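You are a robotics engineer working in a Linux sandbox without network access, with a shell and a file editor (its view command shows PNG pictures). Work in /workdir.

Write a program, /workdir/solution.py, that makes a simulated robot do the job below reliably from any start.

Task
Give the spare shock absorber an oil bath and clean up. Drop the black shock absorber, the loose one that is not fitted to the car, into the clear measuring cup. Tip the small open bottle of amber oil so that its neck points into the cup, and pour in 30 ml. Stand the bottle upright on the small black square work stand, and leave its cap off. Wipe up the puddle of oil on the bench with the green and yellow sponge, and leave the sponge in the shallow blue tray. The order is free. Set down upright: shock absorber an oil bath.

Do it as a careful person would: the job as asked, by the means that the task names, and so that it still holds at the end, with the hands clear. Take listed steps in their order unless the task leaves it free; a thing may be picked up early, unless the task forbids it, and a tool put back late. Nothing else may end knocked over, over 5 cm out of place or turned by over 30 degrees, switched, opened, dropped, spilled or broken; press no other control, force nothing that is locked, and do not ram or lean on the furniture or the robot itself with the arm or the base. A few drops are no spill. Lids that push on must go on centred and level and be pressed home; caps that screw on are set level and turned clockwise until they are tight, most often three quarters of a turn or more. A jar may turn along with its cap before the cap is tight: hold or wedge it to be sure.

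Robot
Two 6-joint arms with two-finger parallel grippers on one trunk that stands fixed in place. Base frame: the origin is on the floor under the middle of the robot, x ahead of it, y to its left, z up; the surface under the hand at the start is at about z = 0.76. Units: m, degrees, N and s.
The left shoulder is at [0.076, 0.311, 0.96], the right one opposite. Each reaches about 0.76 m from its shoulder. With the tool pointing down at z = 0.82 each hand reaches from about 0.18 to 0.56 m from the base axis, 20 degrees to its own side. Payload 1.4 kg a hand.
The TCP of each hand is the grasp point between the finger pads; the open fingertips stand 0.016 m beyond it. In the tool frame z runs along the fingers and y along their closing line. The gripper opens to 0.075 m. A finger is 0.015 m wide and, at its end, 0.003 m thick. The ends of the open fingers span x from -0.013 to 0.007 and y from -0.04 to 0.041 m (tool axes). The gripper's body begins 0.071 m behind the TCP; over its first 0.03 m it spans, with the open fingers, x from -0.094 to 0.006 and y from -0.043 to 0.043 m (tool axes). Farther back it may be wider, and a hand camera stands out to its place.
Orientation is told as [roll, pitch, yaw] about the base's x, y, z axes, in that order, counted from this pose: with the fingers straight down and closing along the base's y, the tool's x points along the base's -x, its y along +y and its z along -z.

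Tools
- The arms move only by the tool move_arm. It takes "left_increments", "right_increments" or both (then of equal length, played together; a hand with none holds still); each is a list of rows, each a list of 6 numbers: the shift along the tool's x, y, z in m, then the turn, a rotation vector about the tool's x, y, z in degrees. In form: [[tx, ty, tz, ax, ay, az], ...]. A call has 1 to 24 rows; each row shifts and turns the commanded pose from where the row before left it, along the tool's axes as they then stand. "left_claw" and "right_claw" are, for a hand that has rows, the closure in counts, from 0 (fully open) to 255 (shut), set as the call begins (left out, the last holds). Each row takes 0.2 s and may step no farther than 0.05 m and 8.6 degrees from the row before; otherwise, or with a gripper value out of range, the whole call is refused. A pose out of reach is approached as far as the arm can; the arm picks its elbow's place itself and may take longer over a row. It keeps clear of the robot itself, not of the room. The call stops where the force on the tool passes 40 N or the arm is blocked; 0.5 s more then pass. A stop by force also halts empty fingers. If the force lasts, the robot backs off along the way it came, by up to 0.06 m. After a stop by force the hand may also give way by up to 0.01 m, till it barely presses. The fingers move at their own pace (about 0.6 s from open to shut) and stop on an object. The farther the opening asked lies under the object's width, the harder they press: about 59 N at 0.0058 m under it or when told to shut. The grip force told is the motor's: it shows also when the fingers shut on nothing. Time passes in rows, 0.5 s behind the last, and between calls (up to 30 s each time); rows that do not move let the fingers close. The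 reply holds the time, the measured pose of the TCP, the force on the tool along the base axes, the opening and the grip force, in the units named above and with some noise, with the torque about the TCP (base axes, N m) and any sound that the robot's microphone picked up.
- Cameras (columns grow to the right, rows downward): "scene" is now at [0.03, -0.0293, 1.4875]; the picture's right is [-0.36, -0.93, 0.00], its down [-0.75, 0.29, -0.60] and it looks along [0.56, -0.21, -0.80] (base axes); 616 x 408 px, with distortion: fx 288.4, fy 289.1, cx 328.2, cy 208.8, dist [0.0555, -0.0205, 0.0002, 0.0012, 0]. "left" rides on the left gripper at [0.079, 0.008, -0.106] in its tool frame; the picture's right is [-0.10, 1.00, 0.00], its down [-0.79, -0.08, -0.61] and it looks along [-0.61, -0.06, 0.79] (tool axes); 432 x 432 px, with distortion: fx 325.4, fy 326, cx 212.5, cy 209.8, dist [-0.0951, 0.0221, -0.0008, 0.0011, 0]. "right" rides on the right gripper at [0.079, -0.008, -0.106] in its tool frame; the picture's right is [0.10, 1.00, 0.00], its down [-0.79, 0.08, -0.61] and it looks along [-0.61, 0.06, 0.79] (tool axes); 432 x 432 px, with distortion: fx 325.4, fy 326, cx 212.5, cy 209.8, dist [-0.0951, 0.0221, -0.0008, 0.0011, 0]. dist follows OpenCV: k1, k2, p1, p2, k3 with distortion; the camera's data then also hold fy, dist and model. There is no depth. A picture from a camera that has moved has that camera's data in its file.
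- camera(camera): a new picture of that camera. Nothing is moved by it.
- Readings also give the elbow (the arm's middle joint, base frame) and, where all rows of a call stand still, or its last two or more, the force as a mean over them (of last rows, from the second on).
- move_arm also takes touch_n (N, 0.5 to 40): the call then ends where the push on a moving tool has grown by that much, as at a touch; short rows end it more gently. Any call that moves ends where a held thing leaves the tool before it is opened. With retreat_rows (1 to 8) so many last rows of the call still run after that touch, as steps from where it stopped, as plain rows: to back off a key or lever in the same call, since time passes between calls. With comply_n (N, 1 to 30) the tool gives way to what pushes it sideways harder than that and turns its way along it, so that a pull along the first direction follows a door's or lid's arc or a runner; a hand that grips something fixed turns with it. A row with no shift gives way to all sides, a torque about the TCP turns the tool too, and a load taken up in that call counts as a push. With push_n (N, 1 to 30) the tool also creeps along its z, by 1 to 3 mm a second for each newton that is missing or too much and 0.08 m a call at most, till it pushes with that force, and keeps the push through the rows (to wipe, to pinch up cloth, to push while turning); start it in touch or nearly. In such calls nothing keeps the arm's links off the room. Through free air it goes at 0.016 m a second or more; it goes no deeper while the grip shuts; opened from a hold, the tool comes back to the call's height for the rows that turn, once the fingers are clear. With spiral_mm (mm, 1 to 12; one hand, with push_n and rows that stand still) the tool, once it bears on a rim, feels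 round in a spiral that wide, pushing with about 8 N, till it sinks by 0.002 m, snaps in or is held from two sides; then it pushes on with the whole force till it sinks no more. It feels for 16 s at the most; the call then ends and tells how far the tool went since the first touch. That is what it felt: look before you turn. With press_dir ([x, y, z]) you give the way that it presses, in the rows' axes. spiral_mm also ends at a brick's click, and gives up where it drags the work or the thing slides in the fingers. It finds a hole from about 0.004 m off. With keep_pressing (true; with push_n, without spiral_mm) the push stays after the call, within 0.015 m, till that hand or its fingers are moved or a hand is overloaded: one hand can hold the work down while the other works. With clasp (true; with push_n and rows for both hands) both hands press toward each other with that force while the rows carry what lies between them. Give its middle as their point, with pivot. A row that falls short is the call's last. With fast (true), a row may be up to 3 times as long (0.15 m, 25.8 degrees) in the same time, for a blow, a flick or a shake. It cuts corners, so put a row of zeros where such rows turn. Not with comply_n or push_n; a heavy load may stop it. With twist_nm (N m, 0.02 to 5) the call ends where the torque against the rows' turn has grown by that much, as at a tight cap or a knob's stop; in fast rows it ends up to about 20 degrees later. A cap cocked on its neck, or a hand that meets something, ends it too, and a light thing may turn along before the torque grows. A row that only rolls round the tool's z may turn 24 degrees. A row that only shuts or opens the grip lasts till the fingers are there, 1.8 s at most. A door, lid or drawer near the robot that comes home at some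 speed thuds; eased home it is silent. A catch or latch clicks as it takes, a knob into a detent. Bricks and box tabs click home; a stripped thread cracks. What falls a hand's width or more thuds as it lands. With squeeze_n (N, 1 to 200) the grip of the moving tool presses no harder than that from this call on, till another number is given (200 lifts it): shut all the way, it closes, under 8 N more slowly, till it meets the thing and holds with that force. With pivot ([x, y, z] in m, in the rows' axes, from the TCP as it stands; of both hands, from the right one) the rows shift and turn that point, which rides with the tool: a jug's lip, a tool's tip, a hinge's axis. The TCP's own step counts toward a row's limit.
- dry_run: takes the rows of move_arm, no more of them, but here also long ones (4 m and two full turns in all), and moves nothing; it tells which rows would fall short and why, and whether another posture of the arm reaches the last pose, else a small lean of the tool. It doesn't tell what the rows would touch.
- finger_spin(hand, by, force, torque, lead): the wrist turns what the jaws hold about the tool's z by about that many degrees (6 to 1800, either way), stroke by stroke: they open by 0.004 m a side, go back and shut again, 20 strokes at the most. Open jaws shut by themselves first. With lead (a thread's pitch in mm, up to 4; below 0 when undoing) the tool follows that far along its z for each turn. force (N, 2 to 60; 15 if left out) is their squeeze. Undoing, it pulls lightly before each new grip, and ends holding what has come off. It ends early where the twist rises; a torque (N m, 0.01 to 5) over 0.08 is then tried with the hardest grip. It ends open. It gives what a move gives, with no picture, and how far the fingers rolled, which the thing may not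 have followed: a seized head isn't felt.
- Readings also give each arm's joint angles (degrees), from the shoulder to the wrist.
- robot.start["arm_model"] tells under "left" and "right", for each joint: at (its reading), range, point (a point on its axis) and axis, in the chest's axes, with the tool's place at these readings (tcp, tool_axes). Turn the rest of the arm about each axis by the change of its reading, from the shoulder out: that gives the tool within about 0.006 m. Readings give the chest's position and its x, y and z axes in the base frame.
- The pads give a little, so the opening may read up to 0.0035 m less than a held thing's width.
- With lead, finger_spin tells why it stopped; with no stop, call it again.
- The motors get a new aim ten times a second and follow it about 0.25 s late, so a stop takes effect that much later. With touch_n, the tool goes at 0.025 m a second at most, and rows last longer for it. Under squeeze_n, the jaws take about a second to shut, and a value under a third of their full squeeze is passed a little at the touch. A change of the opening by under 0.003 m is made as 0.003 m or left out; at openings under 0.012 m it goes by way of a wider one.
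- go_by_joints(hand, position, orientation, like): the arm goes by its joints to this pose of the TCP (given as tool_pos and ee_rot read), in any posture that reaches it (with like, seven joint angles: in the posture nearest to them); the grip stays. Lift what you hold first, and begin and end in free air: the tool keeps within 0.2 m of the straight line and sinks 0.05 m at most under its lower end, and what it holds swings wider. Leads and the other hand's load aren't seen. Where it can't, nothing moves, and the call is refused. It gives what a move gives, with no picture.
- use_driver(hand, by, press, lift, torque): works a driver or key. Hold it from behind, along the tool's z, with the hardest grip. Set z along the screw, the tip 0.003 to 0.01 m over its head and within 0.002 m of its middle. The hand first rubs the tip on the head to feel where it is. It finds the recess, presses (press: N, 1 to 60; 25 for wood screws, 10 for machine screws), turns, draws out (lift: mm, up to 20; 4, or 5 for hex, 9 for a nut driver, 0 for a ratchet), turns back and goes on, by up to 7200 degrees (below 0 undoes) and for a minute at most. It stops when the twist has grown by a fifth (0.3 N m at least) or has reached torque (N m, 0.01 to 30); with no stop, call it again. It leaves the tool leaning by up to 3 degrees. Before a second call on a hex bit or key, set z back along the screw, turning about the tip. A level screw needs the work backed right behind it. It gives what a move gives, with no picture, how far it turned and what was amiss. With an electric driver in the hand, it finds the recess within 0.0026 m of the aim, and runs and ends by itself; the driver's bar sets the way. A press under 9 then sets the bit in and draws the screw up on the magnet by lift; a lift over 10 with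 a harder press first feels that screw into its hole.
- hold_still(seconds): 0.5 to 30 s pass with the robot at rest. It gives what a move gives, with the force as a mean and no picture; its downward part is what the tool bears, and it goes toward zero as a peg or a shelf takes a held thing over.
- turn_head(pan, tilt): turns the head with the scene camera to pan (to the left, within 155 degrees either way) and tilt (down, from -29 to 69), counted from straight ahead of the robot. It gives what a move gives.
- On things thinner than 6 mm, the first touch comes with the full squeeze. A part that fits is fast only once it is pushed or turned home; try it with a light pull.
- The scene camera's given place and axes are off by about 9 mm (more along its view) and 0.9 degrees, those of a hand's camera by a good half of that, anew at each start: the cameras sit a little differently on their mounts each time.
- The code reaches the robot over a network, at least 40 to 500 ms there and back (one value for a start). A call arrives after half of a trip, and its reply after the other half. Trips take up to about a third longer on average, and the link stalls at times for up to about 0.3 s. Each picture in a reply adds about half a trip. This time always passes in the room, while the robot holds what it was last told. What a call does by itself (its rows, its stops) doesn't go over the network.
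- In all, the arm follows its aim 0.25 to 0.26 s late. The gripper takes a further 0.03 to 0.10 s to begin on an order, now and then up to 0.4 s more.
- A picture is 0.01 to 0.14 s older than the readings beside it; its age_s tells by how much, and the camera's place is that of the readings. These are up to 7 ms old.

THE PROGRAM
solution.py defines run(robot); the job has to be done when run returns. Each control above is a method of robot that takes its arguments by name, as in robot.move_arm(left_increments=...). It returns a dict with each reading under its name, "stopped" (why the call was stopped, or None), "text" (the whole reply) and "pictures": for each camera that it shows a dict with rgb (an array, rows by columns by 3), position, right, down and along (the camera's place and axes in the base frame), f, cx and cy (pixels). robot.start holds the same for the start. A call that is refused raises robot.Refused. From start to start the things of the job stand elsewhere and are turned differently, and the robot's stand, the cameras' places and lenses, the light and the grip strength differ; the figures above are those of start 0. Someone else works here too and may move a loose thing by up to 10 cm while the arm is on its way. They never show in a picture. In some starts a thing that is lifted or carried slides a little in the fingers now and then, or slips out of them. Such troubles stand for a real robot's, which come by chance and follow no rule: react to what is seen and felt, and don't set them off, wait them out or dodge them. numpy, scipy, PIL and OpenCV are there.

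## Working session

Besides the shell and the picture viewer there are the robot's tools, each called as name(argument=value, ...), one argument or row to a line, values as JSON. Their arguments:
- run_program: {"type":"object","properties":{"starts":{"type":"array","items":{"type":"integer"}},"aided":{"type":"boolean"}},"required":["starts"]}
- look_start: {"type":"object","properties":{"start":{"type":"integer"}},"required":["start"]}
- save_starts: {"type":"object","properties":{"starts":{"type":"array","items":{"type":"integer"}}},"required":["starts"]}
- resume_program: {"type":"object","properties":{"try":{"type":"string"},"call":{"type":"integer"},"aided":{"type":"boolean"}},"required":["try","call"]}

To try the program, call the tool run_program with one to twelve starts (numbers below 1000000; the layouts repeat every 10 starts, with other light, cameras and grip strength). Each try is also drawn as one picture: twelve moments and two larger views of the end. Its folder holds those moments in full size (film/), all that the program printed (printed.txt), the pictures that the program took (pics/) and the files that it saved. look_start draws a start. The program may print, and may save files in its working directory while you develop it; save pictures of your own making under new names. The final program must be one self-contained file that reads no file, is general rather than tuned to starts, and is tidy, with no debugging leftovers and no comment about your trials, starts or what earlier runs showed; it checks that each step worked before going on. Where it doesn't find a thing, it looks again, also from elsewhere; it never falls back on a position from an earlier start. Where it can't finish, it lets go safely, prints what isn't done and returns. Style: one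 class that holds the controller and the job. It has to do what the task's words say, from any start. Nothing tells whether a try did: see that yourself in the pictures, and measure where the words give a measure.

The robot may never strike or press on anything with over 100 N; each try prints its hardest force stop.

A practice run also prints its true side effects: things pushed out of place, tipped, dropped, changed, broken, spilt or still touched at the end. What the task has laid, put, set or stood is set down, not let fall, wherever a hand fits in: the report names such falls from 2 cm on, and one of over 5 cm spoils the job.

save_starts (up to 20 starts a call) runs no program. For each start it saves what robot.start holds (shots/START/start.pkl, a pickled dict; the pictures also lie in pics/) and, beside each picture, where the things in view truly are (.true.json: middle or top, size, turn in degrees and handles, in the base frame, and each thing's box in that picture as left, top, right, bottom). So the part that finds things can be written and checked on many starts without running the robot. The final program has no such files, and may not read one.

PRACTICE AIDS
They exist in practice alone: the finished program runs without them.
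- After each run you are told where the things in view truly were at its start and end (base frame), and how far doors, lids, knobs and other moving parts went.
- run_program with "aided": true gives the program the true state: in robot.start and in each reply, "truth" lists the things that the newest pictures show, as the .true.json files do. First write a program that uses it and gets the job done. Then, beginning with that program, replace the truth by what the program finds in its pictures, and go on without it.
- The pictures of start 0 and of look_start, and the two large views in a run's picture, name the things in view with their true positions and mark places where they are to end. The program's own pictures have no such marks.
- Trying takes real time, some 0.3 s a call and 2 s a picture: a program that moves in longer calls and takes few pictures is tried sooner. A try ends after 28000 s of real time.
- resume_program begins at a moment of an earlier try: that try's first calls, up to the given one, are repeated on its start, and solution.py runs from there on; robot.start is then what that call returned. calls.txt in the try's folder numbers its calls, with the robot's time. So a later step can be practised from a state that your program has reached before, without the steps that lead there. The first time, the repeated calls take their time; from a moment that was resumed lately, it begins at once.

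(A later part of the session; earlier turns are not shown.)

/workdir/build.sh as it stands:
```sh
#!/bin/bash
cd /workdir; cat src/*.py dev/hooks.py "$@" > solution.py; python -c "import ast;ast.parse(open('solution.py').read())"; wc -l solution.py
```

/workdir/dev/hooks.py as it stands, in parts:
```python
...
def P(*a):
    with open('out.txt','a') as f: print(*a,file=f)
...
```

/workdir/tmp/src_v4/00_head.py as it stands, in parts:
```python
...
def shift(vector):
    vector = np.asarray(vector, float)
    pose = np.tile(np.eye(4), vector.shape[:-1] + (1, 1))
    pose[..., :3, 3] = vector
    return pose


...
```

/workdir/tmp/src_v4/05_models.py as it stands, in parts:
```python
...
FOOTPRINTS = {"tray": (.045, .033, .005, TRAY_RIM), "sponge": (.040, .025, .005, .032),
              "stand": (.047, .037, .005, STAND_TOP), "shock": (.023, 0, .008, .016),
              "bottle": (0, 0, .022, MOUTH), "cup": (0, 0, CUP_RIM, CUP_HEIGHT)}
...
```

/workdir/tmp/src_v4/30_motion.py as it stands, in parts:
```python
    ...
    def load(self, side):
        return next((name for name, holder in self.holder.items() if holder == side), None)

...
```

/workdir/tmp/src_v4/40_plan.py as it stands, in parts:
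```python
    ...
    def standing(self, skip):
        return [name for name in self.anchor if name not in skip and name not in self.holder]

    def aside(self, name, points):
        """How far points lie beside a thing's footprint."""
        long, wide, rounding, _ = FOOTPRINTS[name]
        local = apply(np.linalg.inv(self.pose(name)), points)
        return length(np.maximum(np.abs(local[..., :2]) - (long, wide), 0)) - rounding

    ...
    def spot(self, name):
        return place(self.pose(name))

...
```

```bash
cd /workdir && cat src/00_head.py src/10_state.py src/45_dose.py; cat tmp/mkresume.py; cat tmp/tile31.py
```

```text
"""Oil bath for a shock absorber: pour the oil, stand the bottle away, put the shock in, wipe up.

Poses are 4x4 matrices in the base frame, lengths are metres and angles degrees. One Kalman filter
holds the errors of the arms and cameras together with the poses of the things; it is fed by
fitting the things' outlines to edges in the pictures.
"""
import re

import cv2
import numpy as np
from scipy import ndimage
from scipy.spatial.distance import cdist
from scipy.spatial.transform import Rotation

X, Y, Z = np.eye(3)
BENCH = 0.76
OPEN = 0.075
SIDES = ("left", "right")


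def turn(vector):
    """Pose(s) turned by a rotation vector."""
    vector = np.asarray(vector, float)
    pose = np.tile(np.eye(4), vector.shape[:-1] + (1, 1))
    matrices = Rotation.from_rotvec(vector.reshape(-1, 3), degrees=True).as_matrix()
    pose[..., :3, :3] = matrices.reshape(vector.shape + (3,))
    return pose


def about(axis, angle):
    return turn(np.multiply.outer(angle, axis))


def shift(vector):
    vector = np.asarray(vector, float)
    pose = np.tile(np.eye(4), vector.shape[:-1] + (1, 1))
    pose[..., :3, 3] = vector
    return pose


def along(axis, length):
    return shift(np.multiply.outer(length, axis))


def nudge(six):
    """Pose(s) from a shift and a rotation vector."""
    return shift(six[..., :3]) @ turn(six[..., 3:])


def place(pose):
    return pose[..., :3, 3]


def rotvec(pose):
    return Rotation.from_matrix(pose[..., :3, :3]).as_rotvec(degrees=True)


def heading(vector):
    return np.degrees(np.arctan2(vector[..., 1], vector[..., 0]))


def length(vector):
    return np.linalg.norm(vector, axis=-1)


def apply(pose, points):
    return points @ np.swapaxes(pose[..., :3, :3], -1, -2) + pose[..., None, :3, 3]


def hand(yaw, lean=0.0, side=0.0):
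    """Tool attitude: fingers down, tipped forward by lean and sideways by side, facing yaw."""
    return about(Z, yaw) @ about(X, side) @ about(Y, 180.0 - np.asarray(lean))


def grid(*axes):
    """Every combination of the given values, one flat array for each argument."""
    return [a.ravel().astype(float) for a in np.meshgrid(*axes, indexing="ij")]


def rings(profile, count=32):
    """Points of a body of revolution about z, from (height, radius) pairs."""
    angle = np.linspace(0, 2 * np.pi, count, endpoint=False)
    return np.array([(r * np.cos(a), r * np.sin(a), z) for z, r in profile for a in angle])


def pillow(wide, profile):
    """Points of the sponge between the fingers, where its ends bulge, from (height, inset) pairs."""
    across = np.sin(np.radians(np.linspace(-90, 90, 15)))
    return np.array([(end * (.048 - .003 * v ** 2 - .008 * v ** 18 - inset), v * (wide / 2 - inset), z)
                     for z, inset in profile for end in (-1, 1) for v in across])


def slab(long, wide, corner, profile):
    """Points of a box with rounded corners, from (height, inset) pairs."""
    angle = np.radians(np.linspace(0, 90, 5))
    return np.array([(i * (long / 2 - corner + (corner - inset) * np.cos(a)),
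                      j * (wide / 2 - corner + (corner - inset) * np.sin(a)), z)
                     for z, inset in profile for i in (-1, 1) for j in (-1, 1) for a in angle])


class OilBath:
    """The controller (kinematics, estimate, vision, motion, planning) and the job that it does."""

    def __init__(self, robot):
        self.robot = robot
        self.reading = start = robot.start
        chest = np.array(start["chest position"])
        self.shoulder, self.mount = {}, {}
        for side in SIDES:
            points = np.array(start["arm_model"][side]["point"]) @ np.array(start["chest axes"]) + chest
            self.shoulder[side] = np.r_[points[0, :2], points[1, 2]]
            self.mount[side] = np.linalg.inv(self.read_pose(side)) @ self.told_pose(start["pictures"][side])
        self.command = {side: self.read_pose(side) for side in SIDES}
        self.lead = dict.fromkeys(SIDES, 0.0)
        self.posture = {side: self.joints(side) for side in SIDES}

        spreads = {("mount", "scene"): [.005, .005, .008, .6, .6, .6]}
        for side in SIDES:
            spreads["joints", side] = [.5, .6, .6, 2, 2, 2]
            spreads["drift", side] = DRIFT
            spreads["mount", side] = [.003, .003, .005, .4, .4, .4]
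        spreads.update({name: np.zeros(6) for name in SHAPES})
        self.slot = {key: slice(6 * i, 6 * i + 6) for i, key in enumerate(spreads)}
        self.cov = np.diag(np.concatenate(list(spreads.values())) ** 2)
        self.state = np.zeros(len(self.cov))
        self.anchor = {}
        self.holder = {}
        self.support = {}
        self.origin = {}
        self.misses = {}
        self.white = {}
        self.shots = {}
        self.done = set()
        self.poured = 0.0
        self.puddle = None

    # ---------------------------------------------------------------- kinematics

    def skeleton(self, side, q):
        """Shoulder, elbow and the two joints of the wrist."""
        slopes = np.radians(np.cumsum(q[..., 1:4], -1))
        links = np.stack([np.sin(slopes), 0 * slopes, np.cos(slopes)], -1) * [[UPPER_ARM], [FOREARM], [WRIST_LINK]]
        points = SHOULDER_OFFSET * X + np.tri(4, 3, -1) @ links
        return apply(shift(self.shoulder[side]) @ about(Z, q[..., 0]), points)

    def forward(self, side, q):
        return (shift(self.skeleton(side, q)[..., 3, :]) @ about(Z, q[..., 0]) @ about(Y, q[..., 1:4].sum(-1))
                @ about(X, -q[..., 4]) @ about(Z, q[..., 5]) @ shift(-WRIST))

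    def inverse(self, side, pose):
        """Joint angles for a pose; a pose out of reach gives a straight elbow."""
        wrist = place(pose @ shift(WRIST)) - self.shoulder[side]
        azimuth = heading(wrist)
        local = about(Z, -azimuth) @ pose
        pitch = np.arctan2(local[..., 0, 2], local[..., 2, 2]) % (2 * np.pi)
        yaw = np.arcsin(np.clip(local[..., 1, 2], -1, 1))
        roll = heading((about(X, np.degrees(yaw)) @ about(Y, -np.degrees(pitch)) @ local)[..., :3, 0])
        out = length(wrist[..., :2]) - SHOULDER_OFFSET - WRIST_LINK * np.sin(pitch)
        up = wrist[..., 2] - WRIST_LINK * np.cos(pitch)
        elbow = np.arccos(np.clip((out ** 2 + up ** 2 - UPPER_ARM ** 2 - FOREARM ** 2)
                                  / (2 * UPPER_ARM * FOREARM), -1, 1))
        shoulder = np.arctan2(out, up) - np.arctan2(FOREARM * np.sin(elbow), UPPER_ARM + FOREARM * np.cos(elbow))
        return np.stack([azimuth, *np.degrees([shoulder, elbow, pitch - shoulder - elbow, yaw]), roll], -1)

    def slack(self, side, pose):
        """How far the joints stay from their limits at a pose; below zero it is out of reach."""
        q = self.inverse(side, pose)
        return np.minimum(q - JOINT_LOW, JOINT_HIGH - q).min(-1)

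    def read_pose(self, side):
        roll, pitch, yaw = self.reading[side + "_ee_rot"]
        return shift(self.reading[side + "_tool_pos"]) @ about(Z, yaw) @ about(Y, pitch) @ hand(0, 0, roll)

    def joints(self, side):
        return self.inverse(side, self.read_pose(side))

    def opening(self, side):
        return self.reading[side + "_opening"]

    # ---------------------------------------------------------------- estimate

    def offsets(self, side, state=None):
        state = self.state if state is None else state
        return state[..., self.slot["joints", side]] + state[..., self.slot["drift", side]]

    def tool(self, side, state=None):
        return self.forward(side, self.joints(side) + self.offsets(side, state))

    def pose(self, name, state=None):
        """Where a thing is; the name of an arm stands for its tool."""
        if name in SIDES:
            return self.tool(name, state)
        if name not in self.anchor:
            raise RuntimeError(f"the {name} has not been found")
        state = self.state if state is None else state
        pose = self.anchor[name] @ nudge(state[..., self.slot[name]])
        return self.tool(self.holder[name], state) @ pose if name in self.holder else pose

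    def grasp_of(self, name):
        """The tool's pose in the frame of the thing that it holds."""
        return np.linalg.inv(self.pose(name)) @ self.tool(self.holder[name])

    def loosened(self, name, spread):
        """The covariance with all that was known of one thing replaced by this spread."""
        cov, slot = self.cov.copy(), self.slot[name]
        cov[slot], cov[:, slot] = 0, 0
        cov[slot, slot] = np.diag(np.square(spread))
        return cov

    def spread(self, name, size=1.0):
        """How far a thing may have got from where it is believed to be."""
        if name in self.holder:
            return size * np.array([.015, .003, .015, 3, 15, 0 if name in ROUND else 5])
        if self.support.get(name) == "tray":
            return size * np.array([.03, .03, .01, 15, 15, 15])
        return size * np.array([.03, .03, 0, 0, 0, 0 if name in ROUND else 15])

    def assume(self, name, pose, on=None, size=1.0):
        """Start afresh with a thing at this pose: on the bench, on another thing or on an arm."""
        self.holder.pop(name, None)
        self.support.pop(name, None)
        if on in SIDES:
            self.holder[name] = on
            pose = np.linalg.inv(self.tool(on)) @ pose
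        elif on:
            self.support[name] = on
        self.anchor[name] = pose
        self.misses[name] = 0
        self.state[self.slot[name]] = 0
        self.cov = self.loosened(name, self.spread(name, size))

    def jostle(self, name, size):
        """Allow that a touch has shifted a thing."""
        self.cov[self.slot[name], self.slot[name]] += np.diag(self.spread(name, size) ** 2)

    def age(self, side):
        """The part of an arm's error that goes with its posture fades as the arm moves on."""
        q, slot = self.joints(side), self.slot["drift", side]
        kept = np.exp(-length(q - self.posture[side]) / 60 - 0.02)
        self.posture[side] = q
        self.state[slot] *= kept
        self.cov[slot] *= kept
        self.cov[:, slot] *= kept
        self.cov[slot, slot] += np.diag((1 - kept ** 2) * DRIFT ** 2)

    def correct(self, shot, name, edges, state, cov, rounds=2):
        """Robust iterated Kalman update by edges: new state, covariance and how surprising it was."""
        points, pixels, normals, weights, scale = edges
        steps = np.vstack([np.zeros(len(state)), 1e-5 * np.eye(len(state))])
        depth = length(place(self.pose(name, state)) - place(self.camera(shot, state)))
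        shared = 0.25 + (0.0004 * shot["f"] / depth) ** 2
        for _ in range(rounds):
            misses = ((self.pixels(shot, name, points, state + steps) - pixels) * normals).sum(-1)
            slope = (misses[1:] - misses[0]).T / 1e-5
            trust = weights / (1 + (misses[0] / scale) ** 2) + 1e-4
            noise = np.diag(0.5 * max(1, len(points) / 25) / trust) + shared * (1 + normals @ normals.T)
            expected = slope @ cov @ slope.T
            gain = np.linalg.solve(expected + noise, slope @ cov).T
            news = slope @ (state - self.state) - misses[0]
            state = self.state + gain @ news
        pull = np.linalg.solve(expected + noise, news)
        cov = cov - gain @ slope @ cov
        return state, (cov + cov.T) / 2, pull @ expected @ pull

    # ---------------------------------------------------------------- dosing

    def oil_in_cup(self, shot):
        """Millilitres in the cup, from the height of the column that is both darker and yellower than the glass."""
        def column(depth, *materials):
            points = rings([(CUP_FLOOR, CUP_BORE), (CUP_FLOOR + depth, CUP_BORE + CUP_FLARE * depth)])
            return self.outline(shot, "cup", parts=[(material, points, (-1, 1)) for material in materials])[0]

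        self.hide(shot, "cup", [])
        depths = np.arange(0.0005, 0.045, 0.002)
        fits = [(*self.slide(shot, column(depth, "bath", "dim"), 5), depth) for depth in depths]
        offset, _, depth = max(fits, key=lambda fit: fit[1])
        if self.slide(shot, column(depth, "bath"), 5)[1] < 0.35:
            return 0.0
        for reach in (3, 2, 2):
            material, points, pixels, normals = column(depth, "unblue")[0]
            _, edges, _, weights, _ = self.edges(shot, [(material, points, pixels + offset, normals)], reach)
            raised = points + 0.001 * Z * (points[:, 2:] - CUP_FLOOR) / depth
            slope = np.c_[normals, ((self.pixels(shot, "cup", raised) - pixels) * normals).sum(1)]
            misses = ((edges - pixels - offset) * normals).sum(1)
            trust = np.sqrt(weights / (1 + (2 * misses / reach) ** 2))
            change = np.linalg.lstsq(slope * trust[:, None], misses * trust, rcond=1e-3)[0]
            offset, depth = offset + change[:2], max(depth + 0.001 * change[2], 0.0002)
        self.note("level", depth, offset)
        depth = max(depth - HALO, 0)
        top = CUP_BORE + CUP_FLARE * depth
        return 1e6 * np.pi * depth * (CUP_BORE ** 2 + CUP_BORE * top + top ** 2) / 3

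    def tilt(self):
        return np.degrees(np.arccos(self.pose("bottle")[2, 2]))

    def tip(self, aim, *tilts):
        """Take the bottle's mouth over the cup through these tilts at a brisk, even pace."""
        rows = [self.tilt()]
        for tilt in tilts:
            rows.extend(np.linspace(rows[-1], tilt, 2 + int(abs(tilt - rows[-1]) / 7))[1:])
        self.drive("left", self.inverse("left", self.pouring(*aim, np.array(rows[1:]))[0]), rest=0)

    def gauge(self):
        """Measure the oil in the cup anew and tell how much has been added."""
        shot = self.shoot("right")
        found = self.see(shot, "cup", stray=0.005, least=0.55)
        before, measured = self.poured, self.oil_in_cup(shot)
        self.insist("cup", found or measured)
        if measured < before - 3:
            raise RuntimeError("the cup cannot be read")
        self.poured = measured
        return measured - before

    def dose(self, aim):
        """Pour in short tips. Each ends by itself and is sized by what the one before gave.

        If the bottle seems to have turned in the fingers, or a tip seems to have given much less than
        it should, the next one errs on the shallow side.
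        """
        brink, most = FIRST, 5
        self.gauge()
        for _ in range(50):
            missing = DOSE - self.poured
            if missing < 1.0:
                return
            believed = self.tilt()
            self.look("left")
            brink -= max(believed - self.tilt(), 0)
            past = np.clip(0.7 * (missing - TOP_UP) / TIP_YIELD, 0.9, most)
            dwell = int(np.clip(2 * (brink - DEEPEST + 4), 0, 12))
            peak = min(brink + past, DEEPEST)
            self.tip(aim, peak, *[peak] * (1 + dwell), min(brink, DEEPEST) - 10)
            gained = self.gauge()
            doubtful = self.poured - gained > 2 and gained < TIP_YIELD * past / 2
            most = 2 if doubtful else 8 if gained > 0.5 else 5
            self.note("pulse", brink, peak, dwell, gained, self.poured)
            brink = peak - gained / TIP_YIELD + gained / DRAIN_YIELD + (dwell > 0 and gained < 0.5) * (brink - peak + 2)
        raise RuntimeError("no more oil comes")

"""mkresume.py RUN PIC -> dev/resume.py: dev job that goes on from the snapshot before picture PIC"""
import pickle,sys,base64,zlib,numpy as np
run,i=sys.argv[1],int(sys.argv[2]); L=pickle.load(open(f'/workdir/runs/{run}/log.pkl','rb'))
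st=dict(L['start']); st['pictures']={c:{k:v for k,v in p.items() if k!='rgb'} for c,p in st['pictures'].items()}
cmd={}
for e in L['log']:
    if e[0]=='sent': cmd[e[1]]=e[2][-1]
    if e[0]=='shoot' and e[1]==i: sn=e[2]; break
blob=base64.b64encode(zlib.compress(pickle.dumps((st,sn,cmd)))).decode()
open('/workdir/dev/resume.py','w').write(f'''
import base64,zlib
class Resumed(Dev):
    def __init__(s,robot):
        st,sn,cmd=pickle.loads(zlib.decompress(base64.b64decode("{blob}")))
        s.log=[]; s.info={{}}; spy=Spy(robot); spy.start=st; OilBath.__init__(s,spy); spy.truth=sn['truth']
        for k in('state','cov','anchor','holder','reading','posture','white','done','support','misses','puddle','poured'): setattr(s,k,sn[k])
        s.command=cmd
    def calibrate(s): pass
JOB=Resumed
''')
import glob, cv2, numpy as np
rows=[]
tiles=[]
for s in range(180,190):
    sc=sorted(glob.glob(f'runs/031_start{s}/pics/*_scene.png'))
    a=cv2.imread(sc[1]); b=cv2.imread(sc[-1])
    def crop(i,t):
        c=cv2.resize(i[130:280,190:430],None,fx=1.6,fy=1.6,interpolation=cv2.INTER_CUBIC)
        cv2.putText(c,t,(4,16),0,0.55,(0,0,255),2); return c
    tiles.append(np.hstack([crop(a,f'{s} before'),crop(b,f'{s} after')]))
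img=np.vstack([np.hstack(tiles[i:i+2]) for i in range(0,10,2)])
cv2.imwrite('tmp/tile31.png',img); print(img.shape)
```

```bash
cd /workdir && cat src/20_vision.py src/30_motion.py
```

```text
    # ---------------------------------------------------------------- vision

    @staticmethod
    def told_pose(picture):
        pose = shift(picture["position"])
        pose[:3, :3] = Rotation.from_matrix(np.c_[picture["right"], picture["down"], picture["along"]]).as_matrix()
        return pose

    def camera(self, shot, state=None):
        state = self.state if state is None else state
        name = shot["camera"]
        pose = self.tool(name, state) @ self.mount[name] if name in SIDES else self.told_pose(shot)
        return pose @ nudge(state[..., self.slot["mount", name]])

    @staticmethod
    def lens(shot, points):
        """Pixels of points given in the camera's frame."""
        depth = np.maximum(points[..., 2], 0.01)
        x, y = np.clip(points[..., 0] / depth, -1.5, 1.5), np.clip(points[..., 1] / depth, -1.5, 1.5)
        k1, k2, p1, p2, k3 = shot["dist"]
        r = x * x + y * y
        gain = 1 + r * (k1 + r * (k2 + r * k3))
        return np.stack([shot["cx"] + shot["f"] * (x * gain + 2 * p1 * x * y + p2 * (r + 2 * x * x)),
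                         shot["cy"] + shot["fy"] * (y * gain + 2 * p2 * x * y + p1 * (r + 2 * y * y))], -1)

    def pixels(self, shot, name, points, state=None):
        """Pixels of points given in a thing's frame, or in the base frame if there is no name."""
        frame = np.linalg.inv(self.camera(shot, state))
        return self.lens(shot, apply(frame @ self.pose(name, state) if name else frame, points))

    @staticmethod
    def sample(image, pixels, blank=np.nan):
        flat = np.asarray(pixels, np.float32).reshape(-1, pixels.shape[-2], 2)
        values = cv2.remap(image, flat, None, cv2.INTER_LINEAR, borderValue=(blank,) * 3)
        return values.reshape(pixels.shape[:-1] + image.shape[2:])

    @staticmethod
    def fill(mask, pixels):
        cv2.fillConvexPoly(mask, cv2.convexHull(np.round(pixels).astype(np.int32)), 1)

    def fingers(self, side, points):
        return [(points + Y * self.opening(side) / 2) * (1, sign, 1) for sign in (-1, 1)]

    def shoot(self, camera):
        """A new picture, its colours scaled so that the bench is white."""
        shot = dict(self.robot.camera(camera=camera)["pictures"][camera], camera=camera, materials={})
        rgb = shot["rgb"].astype(np.float32)
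        hidden = np.zeros(rgb.shape[:2], np.uint8)
        if camera in SIDES:
            self.age(camera)
            for finger in self.fingers(camera, np.r_[FINGERTIP, FINGER_SHANK, [(0, .03, -.075), (-.09, 0, -.075)]]):
                self.fill(hidden, self.pixels(shot, camera, finger))
            hidden[int(self.pixels(shot, camera, np.array([[.006, 0, -.057]]))[0, 1]):] = 1
        shot["gripper"] = cv2.dilate(hidden, np.ones((9, 9), np.uint8))
        bench = np.stack(grid(np.arange(.36, .75, .008), np.arange(-.4, .45, .008), [BENCH]), -1)
        colours = self.sample(np.where(shot["gripper"][..., None], 0, rgb), self.pixels(shot, None, bench), 0)
        low, high = colours.min(1), colours.max(1)
        colours = colours[(low > 70) & (low > 0.68 * high) & (high < 253)]
        if len(colours) > 40:
            self.white[camera] = np.median(colours[colours[:, 1] > 0.7 * np.percentile(colours[:, 1], 85)], 0)
        shot["colour"] = rgb / self.white.get(camera, np.percentile(rgb, 90, (0, 1))).astype(np.float32)
        self.shots[camera] = shot
        return shot

    def material(self, shot, name):
        """An image that steps up by one from the surroundings into a material."""
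        if name not in shot["materials"]:
            red, green, blue = np.moveaxis(cv2.GaussianBlur(shot["colour"], (0, 0), 0.7) + 0.02, -1, 0)
            light, warm, cool = (red + green + blue) / 3, red / green, blue / green
            scourer = ramp(warm, .95, .83) * ramp(cool, 1.0, .92)
            foam = ramp(cool, .75, .55) * ramp(warm, 1.45, 1.30)
            tinted = ramp(np.maximum(abs(warm - 1), abs(cool - 1)), .12, .3)
            image = {
                "green": lambda: scourer,
                "sponge": lambda: np.maximum(scourer, foam),
                "blue": lambda: ramp(blue / red, 1.2, 1.7),
                "collar": lambda: ramp(light / ndimage.grey_closing(light, 13), .85, .6) * ramp(blue / red, .72, .9),
                "dark": lambda: ramp(light, .70, .40) * (1 - tinted),
                "deep": lambda: np.maximum(ramp(light, .68, .40), tinted * ramp(warm, 1.1, 1.25)),
                "spring": lambda: ramp(warm, 1.08, 1.2) * ramp(cool, .88, 1.0) * ramp(light, .7, .5),
                "golden": lambda: ramp(blue / red, .94, .82) * ramp(warm, .97, 1.02) * ramp(warm, 1.65, 1.45),
                "haze": lambda: ramp(light, .42, .52) * ramp(light, 1.02, .9) * (1 - tinted),
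                "shade": lambda: np.where(ndimage.maximum_filter((light < .28) | (blue < .5 * red) | (warm < .8), 3),
                                          np.nan, -np.log(light) / .22),
                "bath": lambda: ramp(blue / red, .95, .83) * ramp(light, .2, .3),
                "dim": lambda: -np.log(light) / .25,
                "unblue": lambda: -np.log(blue) / .4,
                "black": lambda: ramp(red, .36, .26) * ramp(blue / red, .4, .6),
                "bench": lambda: ramp(light, .42, .52) * (1 - tinted),
                "amber": lambda: ramp(blue / red, .88, .70) * ramp(warm, 1.65, 1.45)
                * ramp(warm - 1, 0.01, 0.02 + 0.45 * abs(1 - cool)) ** 3,
                "oil": lambda: ramp(cool, .93, .84) * ramp(warm, 1.10, 1.06) * ramp(warm, .88, .94)
                * ramp(cool, .50, .60) * ramp(light, .35, .5),
                "streak": lambda: ramp(ndimage.median_filter(cool, 11) - cool, .02, .05),
                "glass": lambda: np.where(ndimage.maximum_filter((light < .42) | (tinted > .3), 3),
                                          np.nan, -np.log(light) / .18),
            }[name]()
            shot["materials"][name] = image.astype(np.float32)
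        return shot["materials"][name]

    def parts(self, shot, name):
        if name == "sponge" and name in self.holder:
            return SQUEEZED
        if self.support.get(name) == "tray":
            return SOAKED
        if name == "bottle" and name in self.holder and self.tilt() > 50:
            return SHAPES[name][1:]
        if name in SIDES:
            return ([("dark", tip, (.001, 1)) for tip in self.fingers(name, FINGERTIP)]
                    + [("dark", shank, (-.035, -.004)) for shank in self.fingers(name, FINGER_SHANK)])
        return FROM_ABOVE[name] if name in FROM_ABOVE and self.steepness(shot, name) > 38 else SHAPES[name]

    def steepness(self, shot, name):
        """How far from above a camera looks at a thing."""
        eye = place(np.linalg.inv(self.pose(name)) @ self.camera(shot))
        return np.degrees(np.arcsin(eye[2] / length(eye)))

    def outline(self, shot, name, state=None, parts=None):
        """Samples of a thing's outline for each part: material, points, pixels, outward normals.

        Also returns the share of the outline that the camera can see.
        """
        frame = np.linalg.inv(self.camera(shot, state)) @ self.pose(name, state)
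        hulls, found, total = [], [], 0
        for material, points, span in parts or self.parts(shot, name):
            pixels = self.lens(shot, apply(frame, points))
            order = cv2.convexHull(pixels.astype(np.float32), returnPoints=False).ravel()
            order = np.r_[order, order[0]]
            sides = np.diff(pixels[order], axis=0)
            normals = sides[:, ::-1] * (1, -1) / (length(sides)[:, None] + 1e-9)
            hulls.append((material, span, points[order], pixels[order], normals))
        for material, (low, high), corners, polygon, normals in hulls:
            run = np.r_[0, np.cumsum(length(np.diff(polygon, axis=0)))]
            at = np.arange(0.5, run[-1], max(2.0, run[-1] / 70))
            points = np.stack([np.interp(at, run, c) for c in corners.T], -1)
            pixels, outward = self.lens(shot, apply(frame, points)), normals[np.searchsorted(run, at) - 1]
            keep = (points[:, 2] > low) & (points[:, 2] < high)
            for other in hulls:
                if other[0] == material and other[3] is not polygon:
                    keep &= (((pixels + 2 * outward)[:, None] - other[3][:-1]) * other[4]).sum(-1).max(1) > 0
            total += keep.sum()
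            keep &= ((pixels > 4) & (pixels < np.array(shot["rgb"].shape[1::-1]) - 5)).all(1)
            keep[keep] = shot["hidden"][tuple(pixels[keep].astype(int).T[::-1])] == 0
            if keep.any():
                found.append((material, points[keep], pixels[keep], outward[keep]))
        return found, sum(len(part[1]) for part in found) / max(total, 1)

    def hide(self, shot, name, covers):
        """Mark what the gripper and the covering things hide from view."""
        shot["hidden"] = shot["gripper"] * (name not in SIDES)
        for other in covers:
            if (apply(np.linalg.inv(self.camera(shot)) @ self.pose(other), CLOUDS[other])[:, 2] > 0.03).all():
                self.fill(shot["hidden"], self.pixels(shot, other, CLOUDS[other]))

    def masked(self, shot, material):
        return np.where(shot["hidden"], np.float32(np.nan), self.material(shot, material))

    @staticmethod
    def balance(normals):
        """Weights that give each direction of an outline the same say."""
        weights = 1 / (2 + (np.maximum(normals @ normals.T, 0) ** 8).sum(1))
        return weights / weights.sum()

    def slide(self, shot, outline, reach):
        """The shift in the picture, within reach, that lays an outline best on its material."""
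        _, pixels, normals = map(np.concatenate, list(zip(*outline))[1:])
        gap = 1.2 + 0.025 * np.ptp(pixels, axis=0).max()
        weights = self.balance(normals)
        shifts = np.stack(grid(*[np.linspace(-reach, reach, 2 * int(reach / max(1, gap / 2)) + 1)] * 2), -1)
        scores = []
        for material, _, pixels, normals in outline:
            outer = inner = self.masked(shot, material)
            if material in ("collar", "deep") and shot["camera"] in SIDES:
                inner = ndimage.maximum_filter(np.nan_to_num(outer), int(gap) * 2 - 1)
            moved = pixels + shifts[:, None]
            inside = self.sample(inner, moved - gap * normals)
            outside = np.maximum(*(self.sample(outer, moved + far * normals) for far in (gap, 2.5 * gap)))
            scores.append(np.nan_to_num(np.clip(inside - outside, -0.3, 1)))
        score = np.concatenate(scores, 1) @ weights
        best = np.argmax(score - 0.03 * length(shifts) / reach)
        return shifts[best], score[best]

    def edges(self, shot, outline, reach):
        """The edge across each sample of an outline: points, pixels, normals, weights, scale."""
        offsets = np.arange(-reach - 2, reach + 2.1, 0.5)
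        rows = []
        for material, points, pixels, normals in outline:
            line = pixels[:, None] + offsets[:, None] * normals[:, None]
            level = self.sample(self.masked(shot, material), line)
            step = np.nan_to_num(np.clip(np.fmax(level[:, :-8], level[:, 2:-6]) - level[:, 8:], 0, 1))
            colour = ndimage.gaussian_filter1d(self.sample(shot["colour"], line, 0), 1.6, axis=1, order=1)
            score = step * length(colour)[:, 4:-4]
            best = (score * np.exp(-(offsets[4:-4] / (1.5 * reach)) ** 2)).argmax(1)
            near = np.abs(np.arange(score.shape[1]) - best[:, None]) <= 2
            peak = (score * near) ** 2 + 1e-12 * near
            across = peak @ offsets[4:-4] / peak.sum(1)
            rows.append((points, pixels + across[:, None] * normals, normals, step[np.arange(len(best)), best]))
        return (*map(np.concatenate, zip(*rows)), reach / 2)

    def see(self, shot, name, stray=0.02, least=0.4, leeway=1.0):
        """Fit a thing near its believed place and update the estimate; tells whether it was found.

        A fit that is at odds with the estimate is taken only if it moves the thing by less than leeway.
        """
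        def distance(thing):
            return length(place(self.pose(thing) @ along(Z, FOOTPRINTS[thing][3])) - place(self.camera(shot)))

        self.hide(shot, name, [] if name in SIDES or name in self.holder else
                  [other for other in self.anchor if other != "cup" and distance(other) < distance(name)])
        outline, visible = self.outline(shot, name)
        if visible < 0.3:
            return False
        loose = self.cov if name in SIDES else self.loosened(name, self.spread(name))
        steps = np.vstack([np.zeros(len(self.state)), 1e-5 * np.eye(len(self.state))])
        middle = self.pixels(shot, name, outline[0][1].mean(0)[None], self.state + steps)[:, 0]
        slope = (middle[1:] - middle[0]).T / 1e-5
        depth = length(place(self.pose(name)) - place(self.camera(shot)))
        doubt = np.sqrt(np.diag(slope @ self.cov @ slope.T).max())
        reach = 0 if stray is None else 3 * doubt + stray * shot["f"] / depth
        offset, _ = self.slide(shot, outline, np.clip(reach, 3, 30 if name in self.holder else 90))
        points, pixels, normals = map(np.concatenate, list(zip(*outline))[1:])
        edges = (points, pixels + offset, normals, np.full(len(points), 0.1), 100.0)
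        state = self.correct(shot, name, edges, self.state, loose)[0]
        for reach in (3, 2, 2) if shot["camera"] == "scene" else (7, 5, 3, 2):
            outline, visible = self.outline(shot, name, state)
            if visible < 0.3:
                return False
            edges = self.edges(shot, outline, reach)
            state, cov, surprise = self.correct(shot, name, edges, state, loose)
        points, pixels, normals, weights, _ = edges
        misses = ((self.pixels(shot, name, points, state) - pixels) * normals).sum(-1)
        quality = self.balance(normals) @ (weights * (np.abs(misses) < 1.2 + 0.0008 * shot["f"] / depth))
        self.note("see", shot, name, state, edges, quality, surprise)
        if quality < least or surprise > 25:
            return False
        *unmoved, surprise = self.correct(shot, name, edges, state, self.cov, rounds=1)
        self.note("unmoved", surprise)
        if surprise < 14:
            state, cov = unmoved
        elif length(place(self.pose(name, state)) - self.spot(name)) >= leeway:
            return False
        self.state, self.cov = state, cov
        return True

    def glimpse(self, shot, name, cover):
        """Tell whether the little that shows of a thing past a cover is where it should be."""
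        self.hide(shot, name, [cover])
        outline = self.outline(shot, name)[0]
        reach = 0.008 * shot["f"] / length(self.spot(name) - place(self.camera(shot)))
        self.note("glimpse", name, self.slide(shot, outline, reach)[1] if outline else -1)
        return bool(outline) and self.slide(shot, outline, reach)[1] > 0.3

    def search(self, shot, name, within):
        """Look for a thing in a picture taken from above: within reach of its last place, if it had one."""
        material, points, _ = FROM_ABOVE.get(name, SHAPES[name])[0]
        sign, marks = SIGNS[name]
        self.hide(shot, name, self.holder)
        xs, ys = np.arange(.28, .84, .004), np.arange(-.50, .50, .004)
        spots = np.stack(grid(xs, ys, [BENCH]), -1).reshape(len(xs), len(ys), 3)
        view = self.sample(self.masked(shot, material), self.pixels(shot, None, spots + Z * points[:, 2].mean()))
        view = np.clip(np.nan_to_num(view), 0, 1.5)
        blur = np.ptp(points[:, 1]) / 3 / .004
        blob = ndimage.gaussian_filter(view, blur) - ndimage.gaussian_filter(view, 2.5 * blur)
        near = name not in self.anchor or length((spots - self.spot(name))[..., :2]) < within
        peaks = np.argwhere((blob == ndimage.maximum_filter(blob, 5)) & (blob > 0.03) & near)
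        peaks = peaks[np.argsort(-blob[tuple(peaks.T)])[:80 if name in ROUND else 14]]
        before = dict(self.anchor), dict(self.support), self.state.copy(), self.cov
        guesses = []
        for spot in spots[tuple(peaks.T)]:
            for yaw in [0.0] if name in ROUND else np.arange(0.0, 180, 12):
                self.assume(name, shift(spot) @ about(Z, yaw))
                outline, visible = self.outline(shot, name)
                if visible < 0.6:
                    continue
                corner = self.pixels(shot, None, spot + np.array([0 * X, 0.01 * X, 0.01 * Y]))
                scale = (corner[1:] - corner[0]).T / 0.01
                offset, score = self.slide(shot, outline, length(scale[:, 1]) * (0.028 if name in ROUND else 0.014))
                shown = self.sample(self.masked(shot, sign), self.pixels(shot, name, marks) + offset)
                shown = np.sort(np.nan_to_num(shown))
                pose = shift(np.r_[np.linalg.solve(scale, offset), 0]) @ self.anchor[name]
                if all(self.aside(other, place(pose)[None]) > sum(FOOTPRINTS[name][1:3]) - 0.007
                       for other in self.standing([name])):
                    guesses.append((score * np.sqrt(shown[len(shown) * 2 // 3:].mean()), pose))
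        if guesses:
            score, pose = max(guesses, key=lambda guess: guess[0])
            self.note("search", name, sorted(((round(float(g[0]), 2), place(g[1])[:2]) for g in guesses), key=lambda g: -g[0]))
            self.assume(name, pose)
            if score > 0.55 and self.see(shot, name, stray=None):
                return True
        self.anchor, self.support, self.state, self.cov = before
        return False

    # ---------------------------------------------------------------- motion

    def load(self, side):
        return next((name for name, holder in self.holder.items() if holder == side), None)

    def holds(self, side, name):
        return GRIPS[name][0] < self.opening(side) < GRIPS[name][1] and self.reading[side + "_grip_force"] > 2.5

    def send(self, side, poses, **options):
        """Play poses in the robot's own reckoning, one row each unless they lie too far apart."""
        poses = list(poses)
        while poses:
            part = [self.command[side]]
            while poses and len(part) <= 24:
                step = np.linalg.inv(part[-1]) @ poses[0]
                count = 1 + int(max(length(place(step)) / .049, length(rotvec(step)) / 8.5))
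                part.append(poses.pop(0) if count == 1 else self.line(part[-1], poses[0], count)[0])
            steps = np.linalg.inv(part[:-1]) @ part[1:]
            rows = np.c_[place(steps), rotvec(steps)].tolist()
            self.reading = self.robot.move_arm(**{side + "_increments": rows}, **options)
            stopped, name = self.reading["stopped"], self.load(side)
            short = "out of reach" in self.reading["text"]
            self.command[side] = self.read_pose(side) if stopped or short else part[-1]
            self.note("sent", side, np.array(part[1:]))
            if name and not self.holds(side, name):
                self.set_free(name)
                raise RuntimeError(f"the {name} slipped from the fingers")
            if stopped and "left the tool" in stopped:
                poses = part[1 + int(re.search(r"row (\d+)", stopped)[1]):] + poses
            elif stopped or short:
                raise RuntimeError(f"the {side} arm was stopped: {stopped or 'out of reach'}")

    def grip(self, side, opening, squeeze=200):
        claw = int(np.clip(255 * (1 - opening / OPEN), 0, 255))
        self.send(side, self.command[side][None], squeeze_n=squeeze, **{side + "_claw": claw})

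    def drive(self, side, postures, rest=1):
        """Play true joint angles, one row each, leading each joint by what its friction holds back."""
        q = self.joints(side)
        sag = SAG + (self.load(side) == "bottle") * BOTTLE_SAG
        lead = np.clip(self.inverse(side, self.command[side]) - q, sag - 3 * FRICTION, sag + 3 * FRICTION)
        rows = []
        for aim in postures - self.offsets(side):
            step, q = aim - q, aim
            lead = np.where(step > 0, np.maximum(lead, np.minimum(lead + 5 * step, sag + FRICTION)),
                            np.minimum(lead, np.maximum(lead + 5 * step, sag - FRICTION)))
            rows.append(np.clip(q + lead, JOINT_LOW - ELBOW_RESERVE, JOINT_HIGH))
        self.lead[side] = lead
        self.send(side, self.forward(side, np.array(rows + rows[-1:] * rest)))

    def rebase(self, side):
        """An arm at rest in free air shows what it is told, give or take friction; a brush may have changed that."""
        told = self.forward(side, self.joints(side) + self.lead[side])
        gap = np.linalg.inv(told) @ self.command[side]
        excess = max(1, length(place(gap)) / 0.013, length(rotvec(gap)) / 2.4)
        if excess > 1: self.note("rebased", place(gap), rotvec(gap))
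        self.command[side] = told @ nudge(np.r_[place(gap), rotvec(gap)] / excess)

    @staticmethod
    def line(start, goal, count=12):
        share = np.arange(1, count + 1)[:, None] / count
        return (shift(share * (place(goal) - place(start))) @ start
                @ turn(share * rotvec(np.linalg.inv(start) @ goal)))

    def follow(self, side, path, pace=1.0):
        """Move through a dense run of poses, starting and ending gently."""
        path = np.r_[[self.tool(side)], path]
        postures = np.clip(self.inverse(side, path), JOINT_LOW - ELBOW_RESERVE, JOINT_HIGH)
        steps = np.linalg.inv(path[:-1]) @ path[1:]
        rows = np.max([length(place(steps)) / .036, length(rotvec(steps)) / 6.3,
                       np.abs(np.diff(postures, axis=0)).max(1) / 9], axis=0) / pace
        run = np.r_[0, np.cumsum(rows + 1e-6)]
        clock = np.linspace(0, 1, int(run[-1]) + 3)[1:]
        at = run[-1] * (clock - 0.25 * np.sin(2 * np.pi * clock) / (2 * np.pi))
        self.drive(side, np.stack([np.interp(at, run, joint) for joint in postures.T], -1))

    def move(self, side, goal, pace=0.5):
        self.follow(side, self.line(self.tool(side), goal), pace)

    def press(self, side, goal, force):
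        """Bear straight down with the fingertips: each soft joint is led by what that force bends it."""
        start, q = self.tool(side), self.inverse(side, goal)
        heights = place(self.forward(side, q + np.eye(7, 6)) @ along(Z, 0.016))[:, 2]
        levers = np.degrees(heights[6] - heights[:6])
        self.move(side, self.forward(side, q + force * levers * SOFTNESS), 0.15)
        self.move(side, start, 0.4)

    def settle(self, side, goal, within=0.002):
        for _ in range(3):
            if length(place(self.tool(side)) - place(goal)) < within:
                break
            self.drive(side, self.inverse(side, goal)[None])

    def travel(self, side, goal):
        """Go to a pose in free air, over whatever stands on the way or might have been put there."""
        start, name = self.tool(side), self.load(side)
        if name == "bottle":
            path = np.r_[[start], self.line(start, goal, 30)]
        else:
            path = self.forward(side, np.linspace(self.inverse(side, start), self.inverse(side, goal), 31))
        balls = self.balls(self.opening(side), name)
        lowest = (apply(path, balls[:, :3])[..., 2] - balls[:, 3]).min(1) - BENCH
        apart = length(place(path)[:, None, :2] - place(path)[None, :, :2])
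        cruise = 0.04 if name else np.clip(1.5 * np.minimum(apart[0], apart[-1]), 0.04, MOUTH + 0.02)
        need = np.maximum(0.02 - self.room(path, balls, beside=0.02), cruise - lowest)
        raised = self.eased(side, along(Z, np.maximum((need - apart).max(1), 0)) @ path)
        self.follow(side, np.r_[self.line(start, raised[0], 3), raised[1:], self.line(raised[-1], goal, 3)],
                    0.7 if name == "bottle" else 1.0)
        self.rebase(side)
        if length(place(self.tool(side)) - place(goal)) > 0.03:
            raise RuntimeError(f"the {side} arm was held back")

    def eased(self, side, poses):
        """The poses, with the fingers tipped outward as far as it takes to bring them within reach."""
        outward = about(Z, heading(place(poses) - self.shoulder[side]))[..., :3, 1]
        tips = np.multiply.outer(np.arange(0, -31, -1.5), outward)
        options = shift(place(poses)) @ turn(tips) @ shift(-place(poses)) @ poses
        reached = self.inverse(side, options)[..., 2] > JOINT_LOW[2] + 10
        return np.take_along_axis(options, reached.argmax(0)[None, ..., None, None], 0)[0]

    def park(self, side):
        goal = shift([0.25, 0.5 if side == "left" else -0.5, 1.03]) @ hand(0, 10)
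        if self.load(side) == "bottle":
            goal = shift([0.48, 0.48, 0.83]) @ about(Z, 15.0) @ self.grasp_of("bottle")
        if length(place(self.tool(side)) - place(goal)) > 0.04:
            self.travel(side, goal)

    def rise(self, side, height):
        self.move(side, self.eased(side, along(Z, height) @ self.tool(side)))
```

```bash
cd /workdir && cat src/40_plan.py | sed -n 1,120p
```

```text
    # ---------------------------------------------------------------- planning

    def balls(self, opening, name=None):
        """The gripper and what it holds, as balls (x, y, z, radius) in the tool frame."""
        finger = FINGER_BALLS + (0, opening / 2, 0, 0)
        balls = np.r_[finger, finger * (1, -1, 1, 1), BODY_BALLS]
        if name:
            points = apply(np.linalg.inv(self.grasp_of(name)), CLOUDS[name][::1 if name == "bottle" else 4])
            balls = np.r_[balls, np.c_[points, np.zeros(len(points))]]
        return balls

    def bulk(self, side, q):
        """A whole arm at these joint angles, as the centres and radii of balls."""
        joints = self.skeleton(side, q)
        limbs = [joints[..., :-1, :] + share * np.diff(joints, axis=-2) for share in (0.25, 0.5, 0.75, 1)]
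        balls = self.balls(self.opening(side), self.load(side))
        balls = balls[(balls[:, 3] > 0.01) | (np.arange(len(balls)) % len(FINGER_BALLS) == 0)]
        return (np.concatenate(limbs + [apply(self.forward(side, q), balls[:, :3])], -2),
                np.r_[np.full(12, LIMB_RADIUS), balls[:, 3]])

    @staticmethod
    def spacing(first, second):
        """The least gap between each of some sets of balls and each of some others."""
        (mine, my_radii), (theirs, their_radii) = first, second
        gaps = cdist(mine.reshape(-1, 3), theirs.reshape(-1, 3))
        gaps = gaps.reshape(len(mine), -1, len(my_radii), theirs[..., 0].size)
        gaps = (gaps - my_radii[:, None]).min((1, 2)).reshape(len(mine), len(theirs), -1, len(their_radii))
        return (gaps - their_radii).min((2, 3))

    def standing(self, skip):
        return [name for name in self.anchor if name not in skip and name not in self.holder]

    def aside(self, name, points):
        """How far points lie beside a thing's footprint."""
        long, wide, rounding, _ = FOOTPRINTS[name]
        local = apply(np.linalg.inv(self.pose(name)), points)
        return length(np.maximum(np.abs(local[..., :2]) - (long, wide), 0)) - rounding

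    def room(self, poses, balls, skip=(), beside=0.008, slope=3, hollow=None):
        """How far the balls could sink at each pose before they came near a thing on the bench."""
        centres, radii = apply(poses, balls[:, :3]), balls[:, 3]
        above = TRUNK_TOP - 3 * np.maximum(centres[..., 0] - radii - TRUNK_FRONT, 0)
        for name in self.standing(skip):
            aside = np.abs(self.aside(name, centres)) if name == hollow else self.aside(name, centres)
            top = self.spot(name)[2] + FOOTPRINTS[name][3]
            above = np.maximum(above, top - slope * np.maximum(aside - radii - beside, 0))
        return (centres[..., 2] - radii - above).min(-1)

    def strain(self, side, poses, balls=None, skip=(), tight=False):
        """The cost of poses for being near the joints' limits or near other things; tight ones may pass very near."""
        slack = self.slack(side, poses)
        cost = 10 * ramp(slack, 15, 0) ** 2 + NEVER * (slack < 0)
        if balls is not None:
            room = self.room(poses, balls, skip)
            least = self.room(poses, balls, skip, 0.004, 30) if tight else room
            cost = cost + 15 * ramp(room, 0.035, 0) ** 2 + 100 * ramp(room, 0, -0.05) + NEVER * (least < 0)
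        return cost

    @staticmethod
    def cheapest(cost, purpose):
        if not np.min(cost) < NEVER:
            raise RuntimeError(f"there is no free way to {purpose}")
        return np.unravel_index(np.argmin(cost), np.shape(cost))

    def spot(self, name):
        return place(self.pose(name))

    def viewpoint(self, side, target, distance, swing=0.0):
        """A pose that points the fingers at a target from a distance, as steeply as reach allows."""
        yaw, lean = grid(np.arange(-20, 21, 10), np.arange(5, 60, 5))
        poses = (shift(target) @ hand(heading(target - self.shoulder[side]) + swing + yaw, lean)
                 @ along(Z, -distance))
        cost = self.strain(side, poses, self.balls(OPEN, self.load(side))) + 0.1 * lean + 0.1 * np.abs(yaw)
        return poses[self.cheapest(cost, "look at the bench")]

    def vantage(self, side, name, goal):
        """A pose near a goal from which the hand's camera sees a thing past what the hand holds."""
        shot, load = self.shots[side], self.load(side)
        self.hide(shot, None, [load])
        x, y, z, yaw, back = grid(np.arange(-.12, .05, .04), np.arange(-.12, .13, .04), [.05, .08],
                                  np.arange(-40, 41, 20), [0, 15, 30] + [40] * (load != "bottle"))
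        poses = shift(np.c_[x, y, z] + place(goal)) @ about(Z, yaw) @ shift(-place(goal)) @ goal @ about(Y, back)
        pixels = self.lens(shot, apply(np.linalg.inv(poses @ self.mount[side]) @ self.pose(name), CLOUDS[name]))
        hidden = self.sample(shot["hidden"].astype(np.float32), pixels, 1).mean(-1)
        cost = (self.strain(side, poses, self.balls(self.opening(side), load)) + 50 * length(np.c_[x, y, z])
                + 20 * hidden + 80 * hidden ** 2 + 0.1 * back + 0.08 * np.abs(yaw))
        return poses[self.cheapest(cost, f"look at the {name}")]

    def plan_bottle(self):
        """Tool poses in the bottle's frame: two to look from, then the grasp."""
        bottle = self.pose("bottle")
        yaw, lean, rise = grid(np.arange(-100, 61, 5), [60, 63], [0.03, 0.055])
        grasps = along(Z, 0.055 + 0.001 * (lean - 60)) @ hand(0, lean)
        backs = [shift(share * (np.outer(rise, Z) - 0.065 * X)) for share in (1, 0.45, 0)]
        ways = about(Z, yaw)[:, None] @ np.stack([back @ grasps for back in backs], 1)
        ways = np.linalg.inv(bottle) @ shift(place(bottle)) @ ways
        cost = (self.strain("left", bottle @ ways, self.balls(OPEN), ["bottle"]).max(1)
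                + self.stand_options(grasps[:, None])[1].min(1) + (lean - 60) + 60 * rise
                + 0.03 * np.abs(yaw - heading(place(bottle) - self.shoulder["left"])))
        return ways[self.cheapest(cost, "take the bottle")]

    def stand_options(self, grasp):
        """Tool poses that stand the held bottle on the work stand, and their costs.

        At the end of the arm's reach it is set a little short of the middle, or on the near edge of its foot.
        """
        stand = self.spot("stand")
        yaw, short, tip = grid(np.arange(-50, 51, 10), [0, 0.007, 0.014], [0, 3, 6])
        facing = about(Z, heading(stand - self.shoulder["left"]))
        poses = (shift(stand + Z * STAND_TOP) @ facing @ along(X, -short) @ about(Z, yaw)
                 @ along(X, -0.021) @ about(Y, -tip) @ along(X, 0.021) @ grasp)
        cost = sum(self.strain("left", pose, self.balls(OPEN), ["stand", "bottle"])
                   for pose in (poses, along(Z, 0.03) @ poses, poses @ along(Z, -0.06)))
        return poses, cost + 0.03 * np.abs(yaw) + 300 * short + 2 * tip

    def pouring(self, azimuth, spin, tilts):
        """Tool poses that tip the held bottle toward an azimuth, its mouth low over the cup."""
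        poses = (shift(self.spot("cup") + Z * CUP_HEIGHT) @ about(Z, azimuth) @ along(X, -0.008)
                 @ about(Y, tilts) @ about(Z, -spin) @ along(Z, -MOUTH) @ self.grasp_of("bottle"))
        balls = self.balls(self.opening("left"), "bottle")
```

```bash
cd /workdir && cat > dev/fake.py <<'EOF'

class Fake(Dev):
    """believed place of a target is displaced once right after the approach look"""
    def __init__(s,robot):
        super().__init__(robot); s.faked=set(); s.rng=np.random.default_rng(int(abs(robot.start['left_tool_pos'][0])*1e4))
    def look(s,camera,needed=None):
        shot=super().look(camera,needed)
        held=s.load('left') if needed!='tray' else s.load('right')
        key=(needed,held)
        if key in(('tray','sponge'),('stand','bottle'),('cup','bottle'),('cup','shock')) and key not in s.faked:
            s.faked.add(key)
            for k in range(200):
                a=s.rng.uniform(0,2*np.pi); d=s.rng.uniform(.03,.09); v=d*np.array([np.cos(a),np.sin(a),0])
                p=s.spot(needed)+v
                if p[0]<.64 and p[0]>.42 and all(s.aside(o,p[None])[0]>sum(FOOTPRINTS[needed][1:3])+.02 for o in s.standing([needed])):
                    s.anchor[needed]=shift(v)@s.anchor[needed]; P('  FAKE',key,v); print('FAKE',key,v); break
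        return shot
JOB=Fake
EOF
./build.sh dev/fake.py
```

```text
1571 solution.py
```

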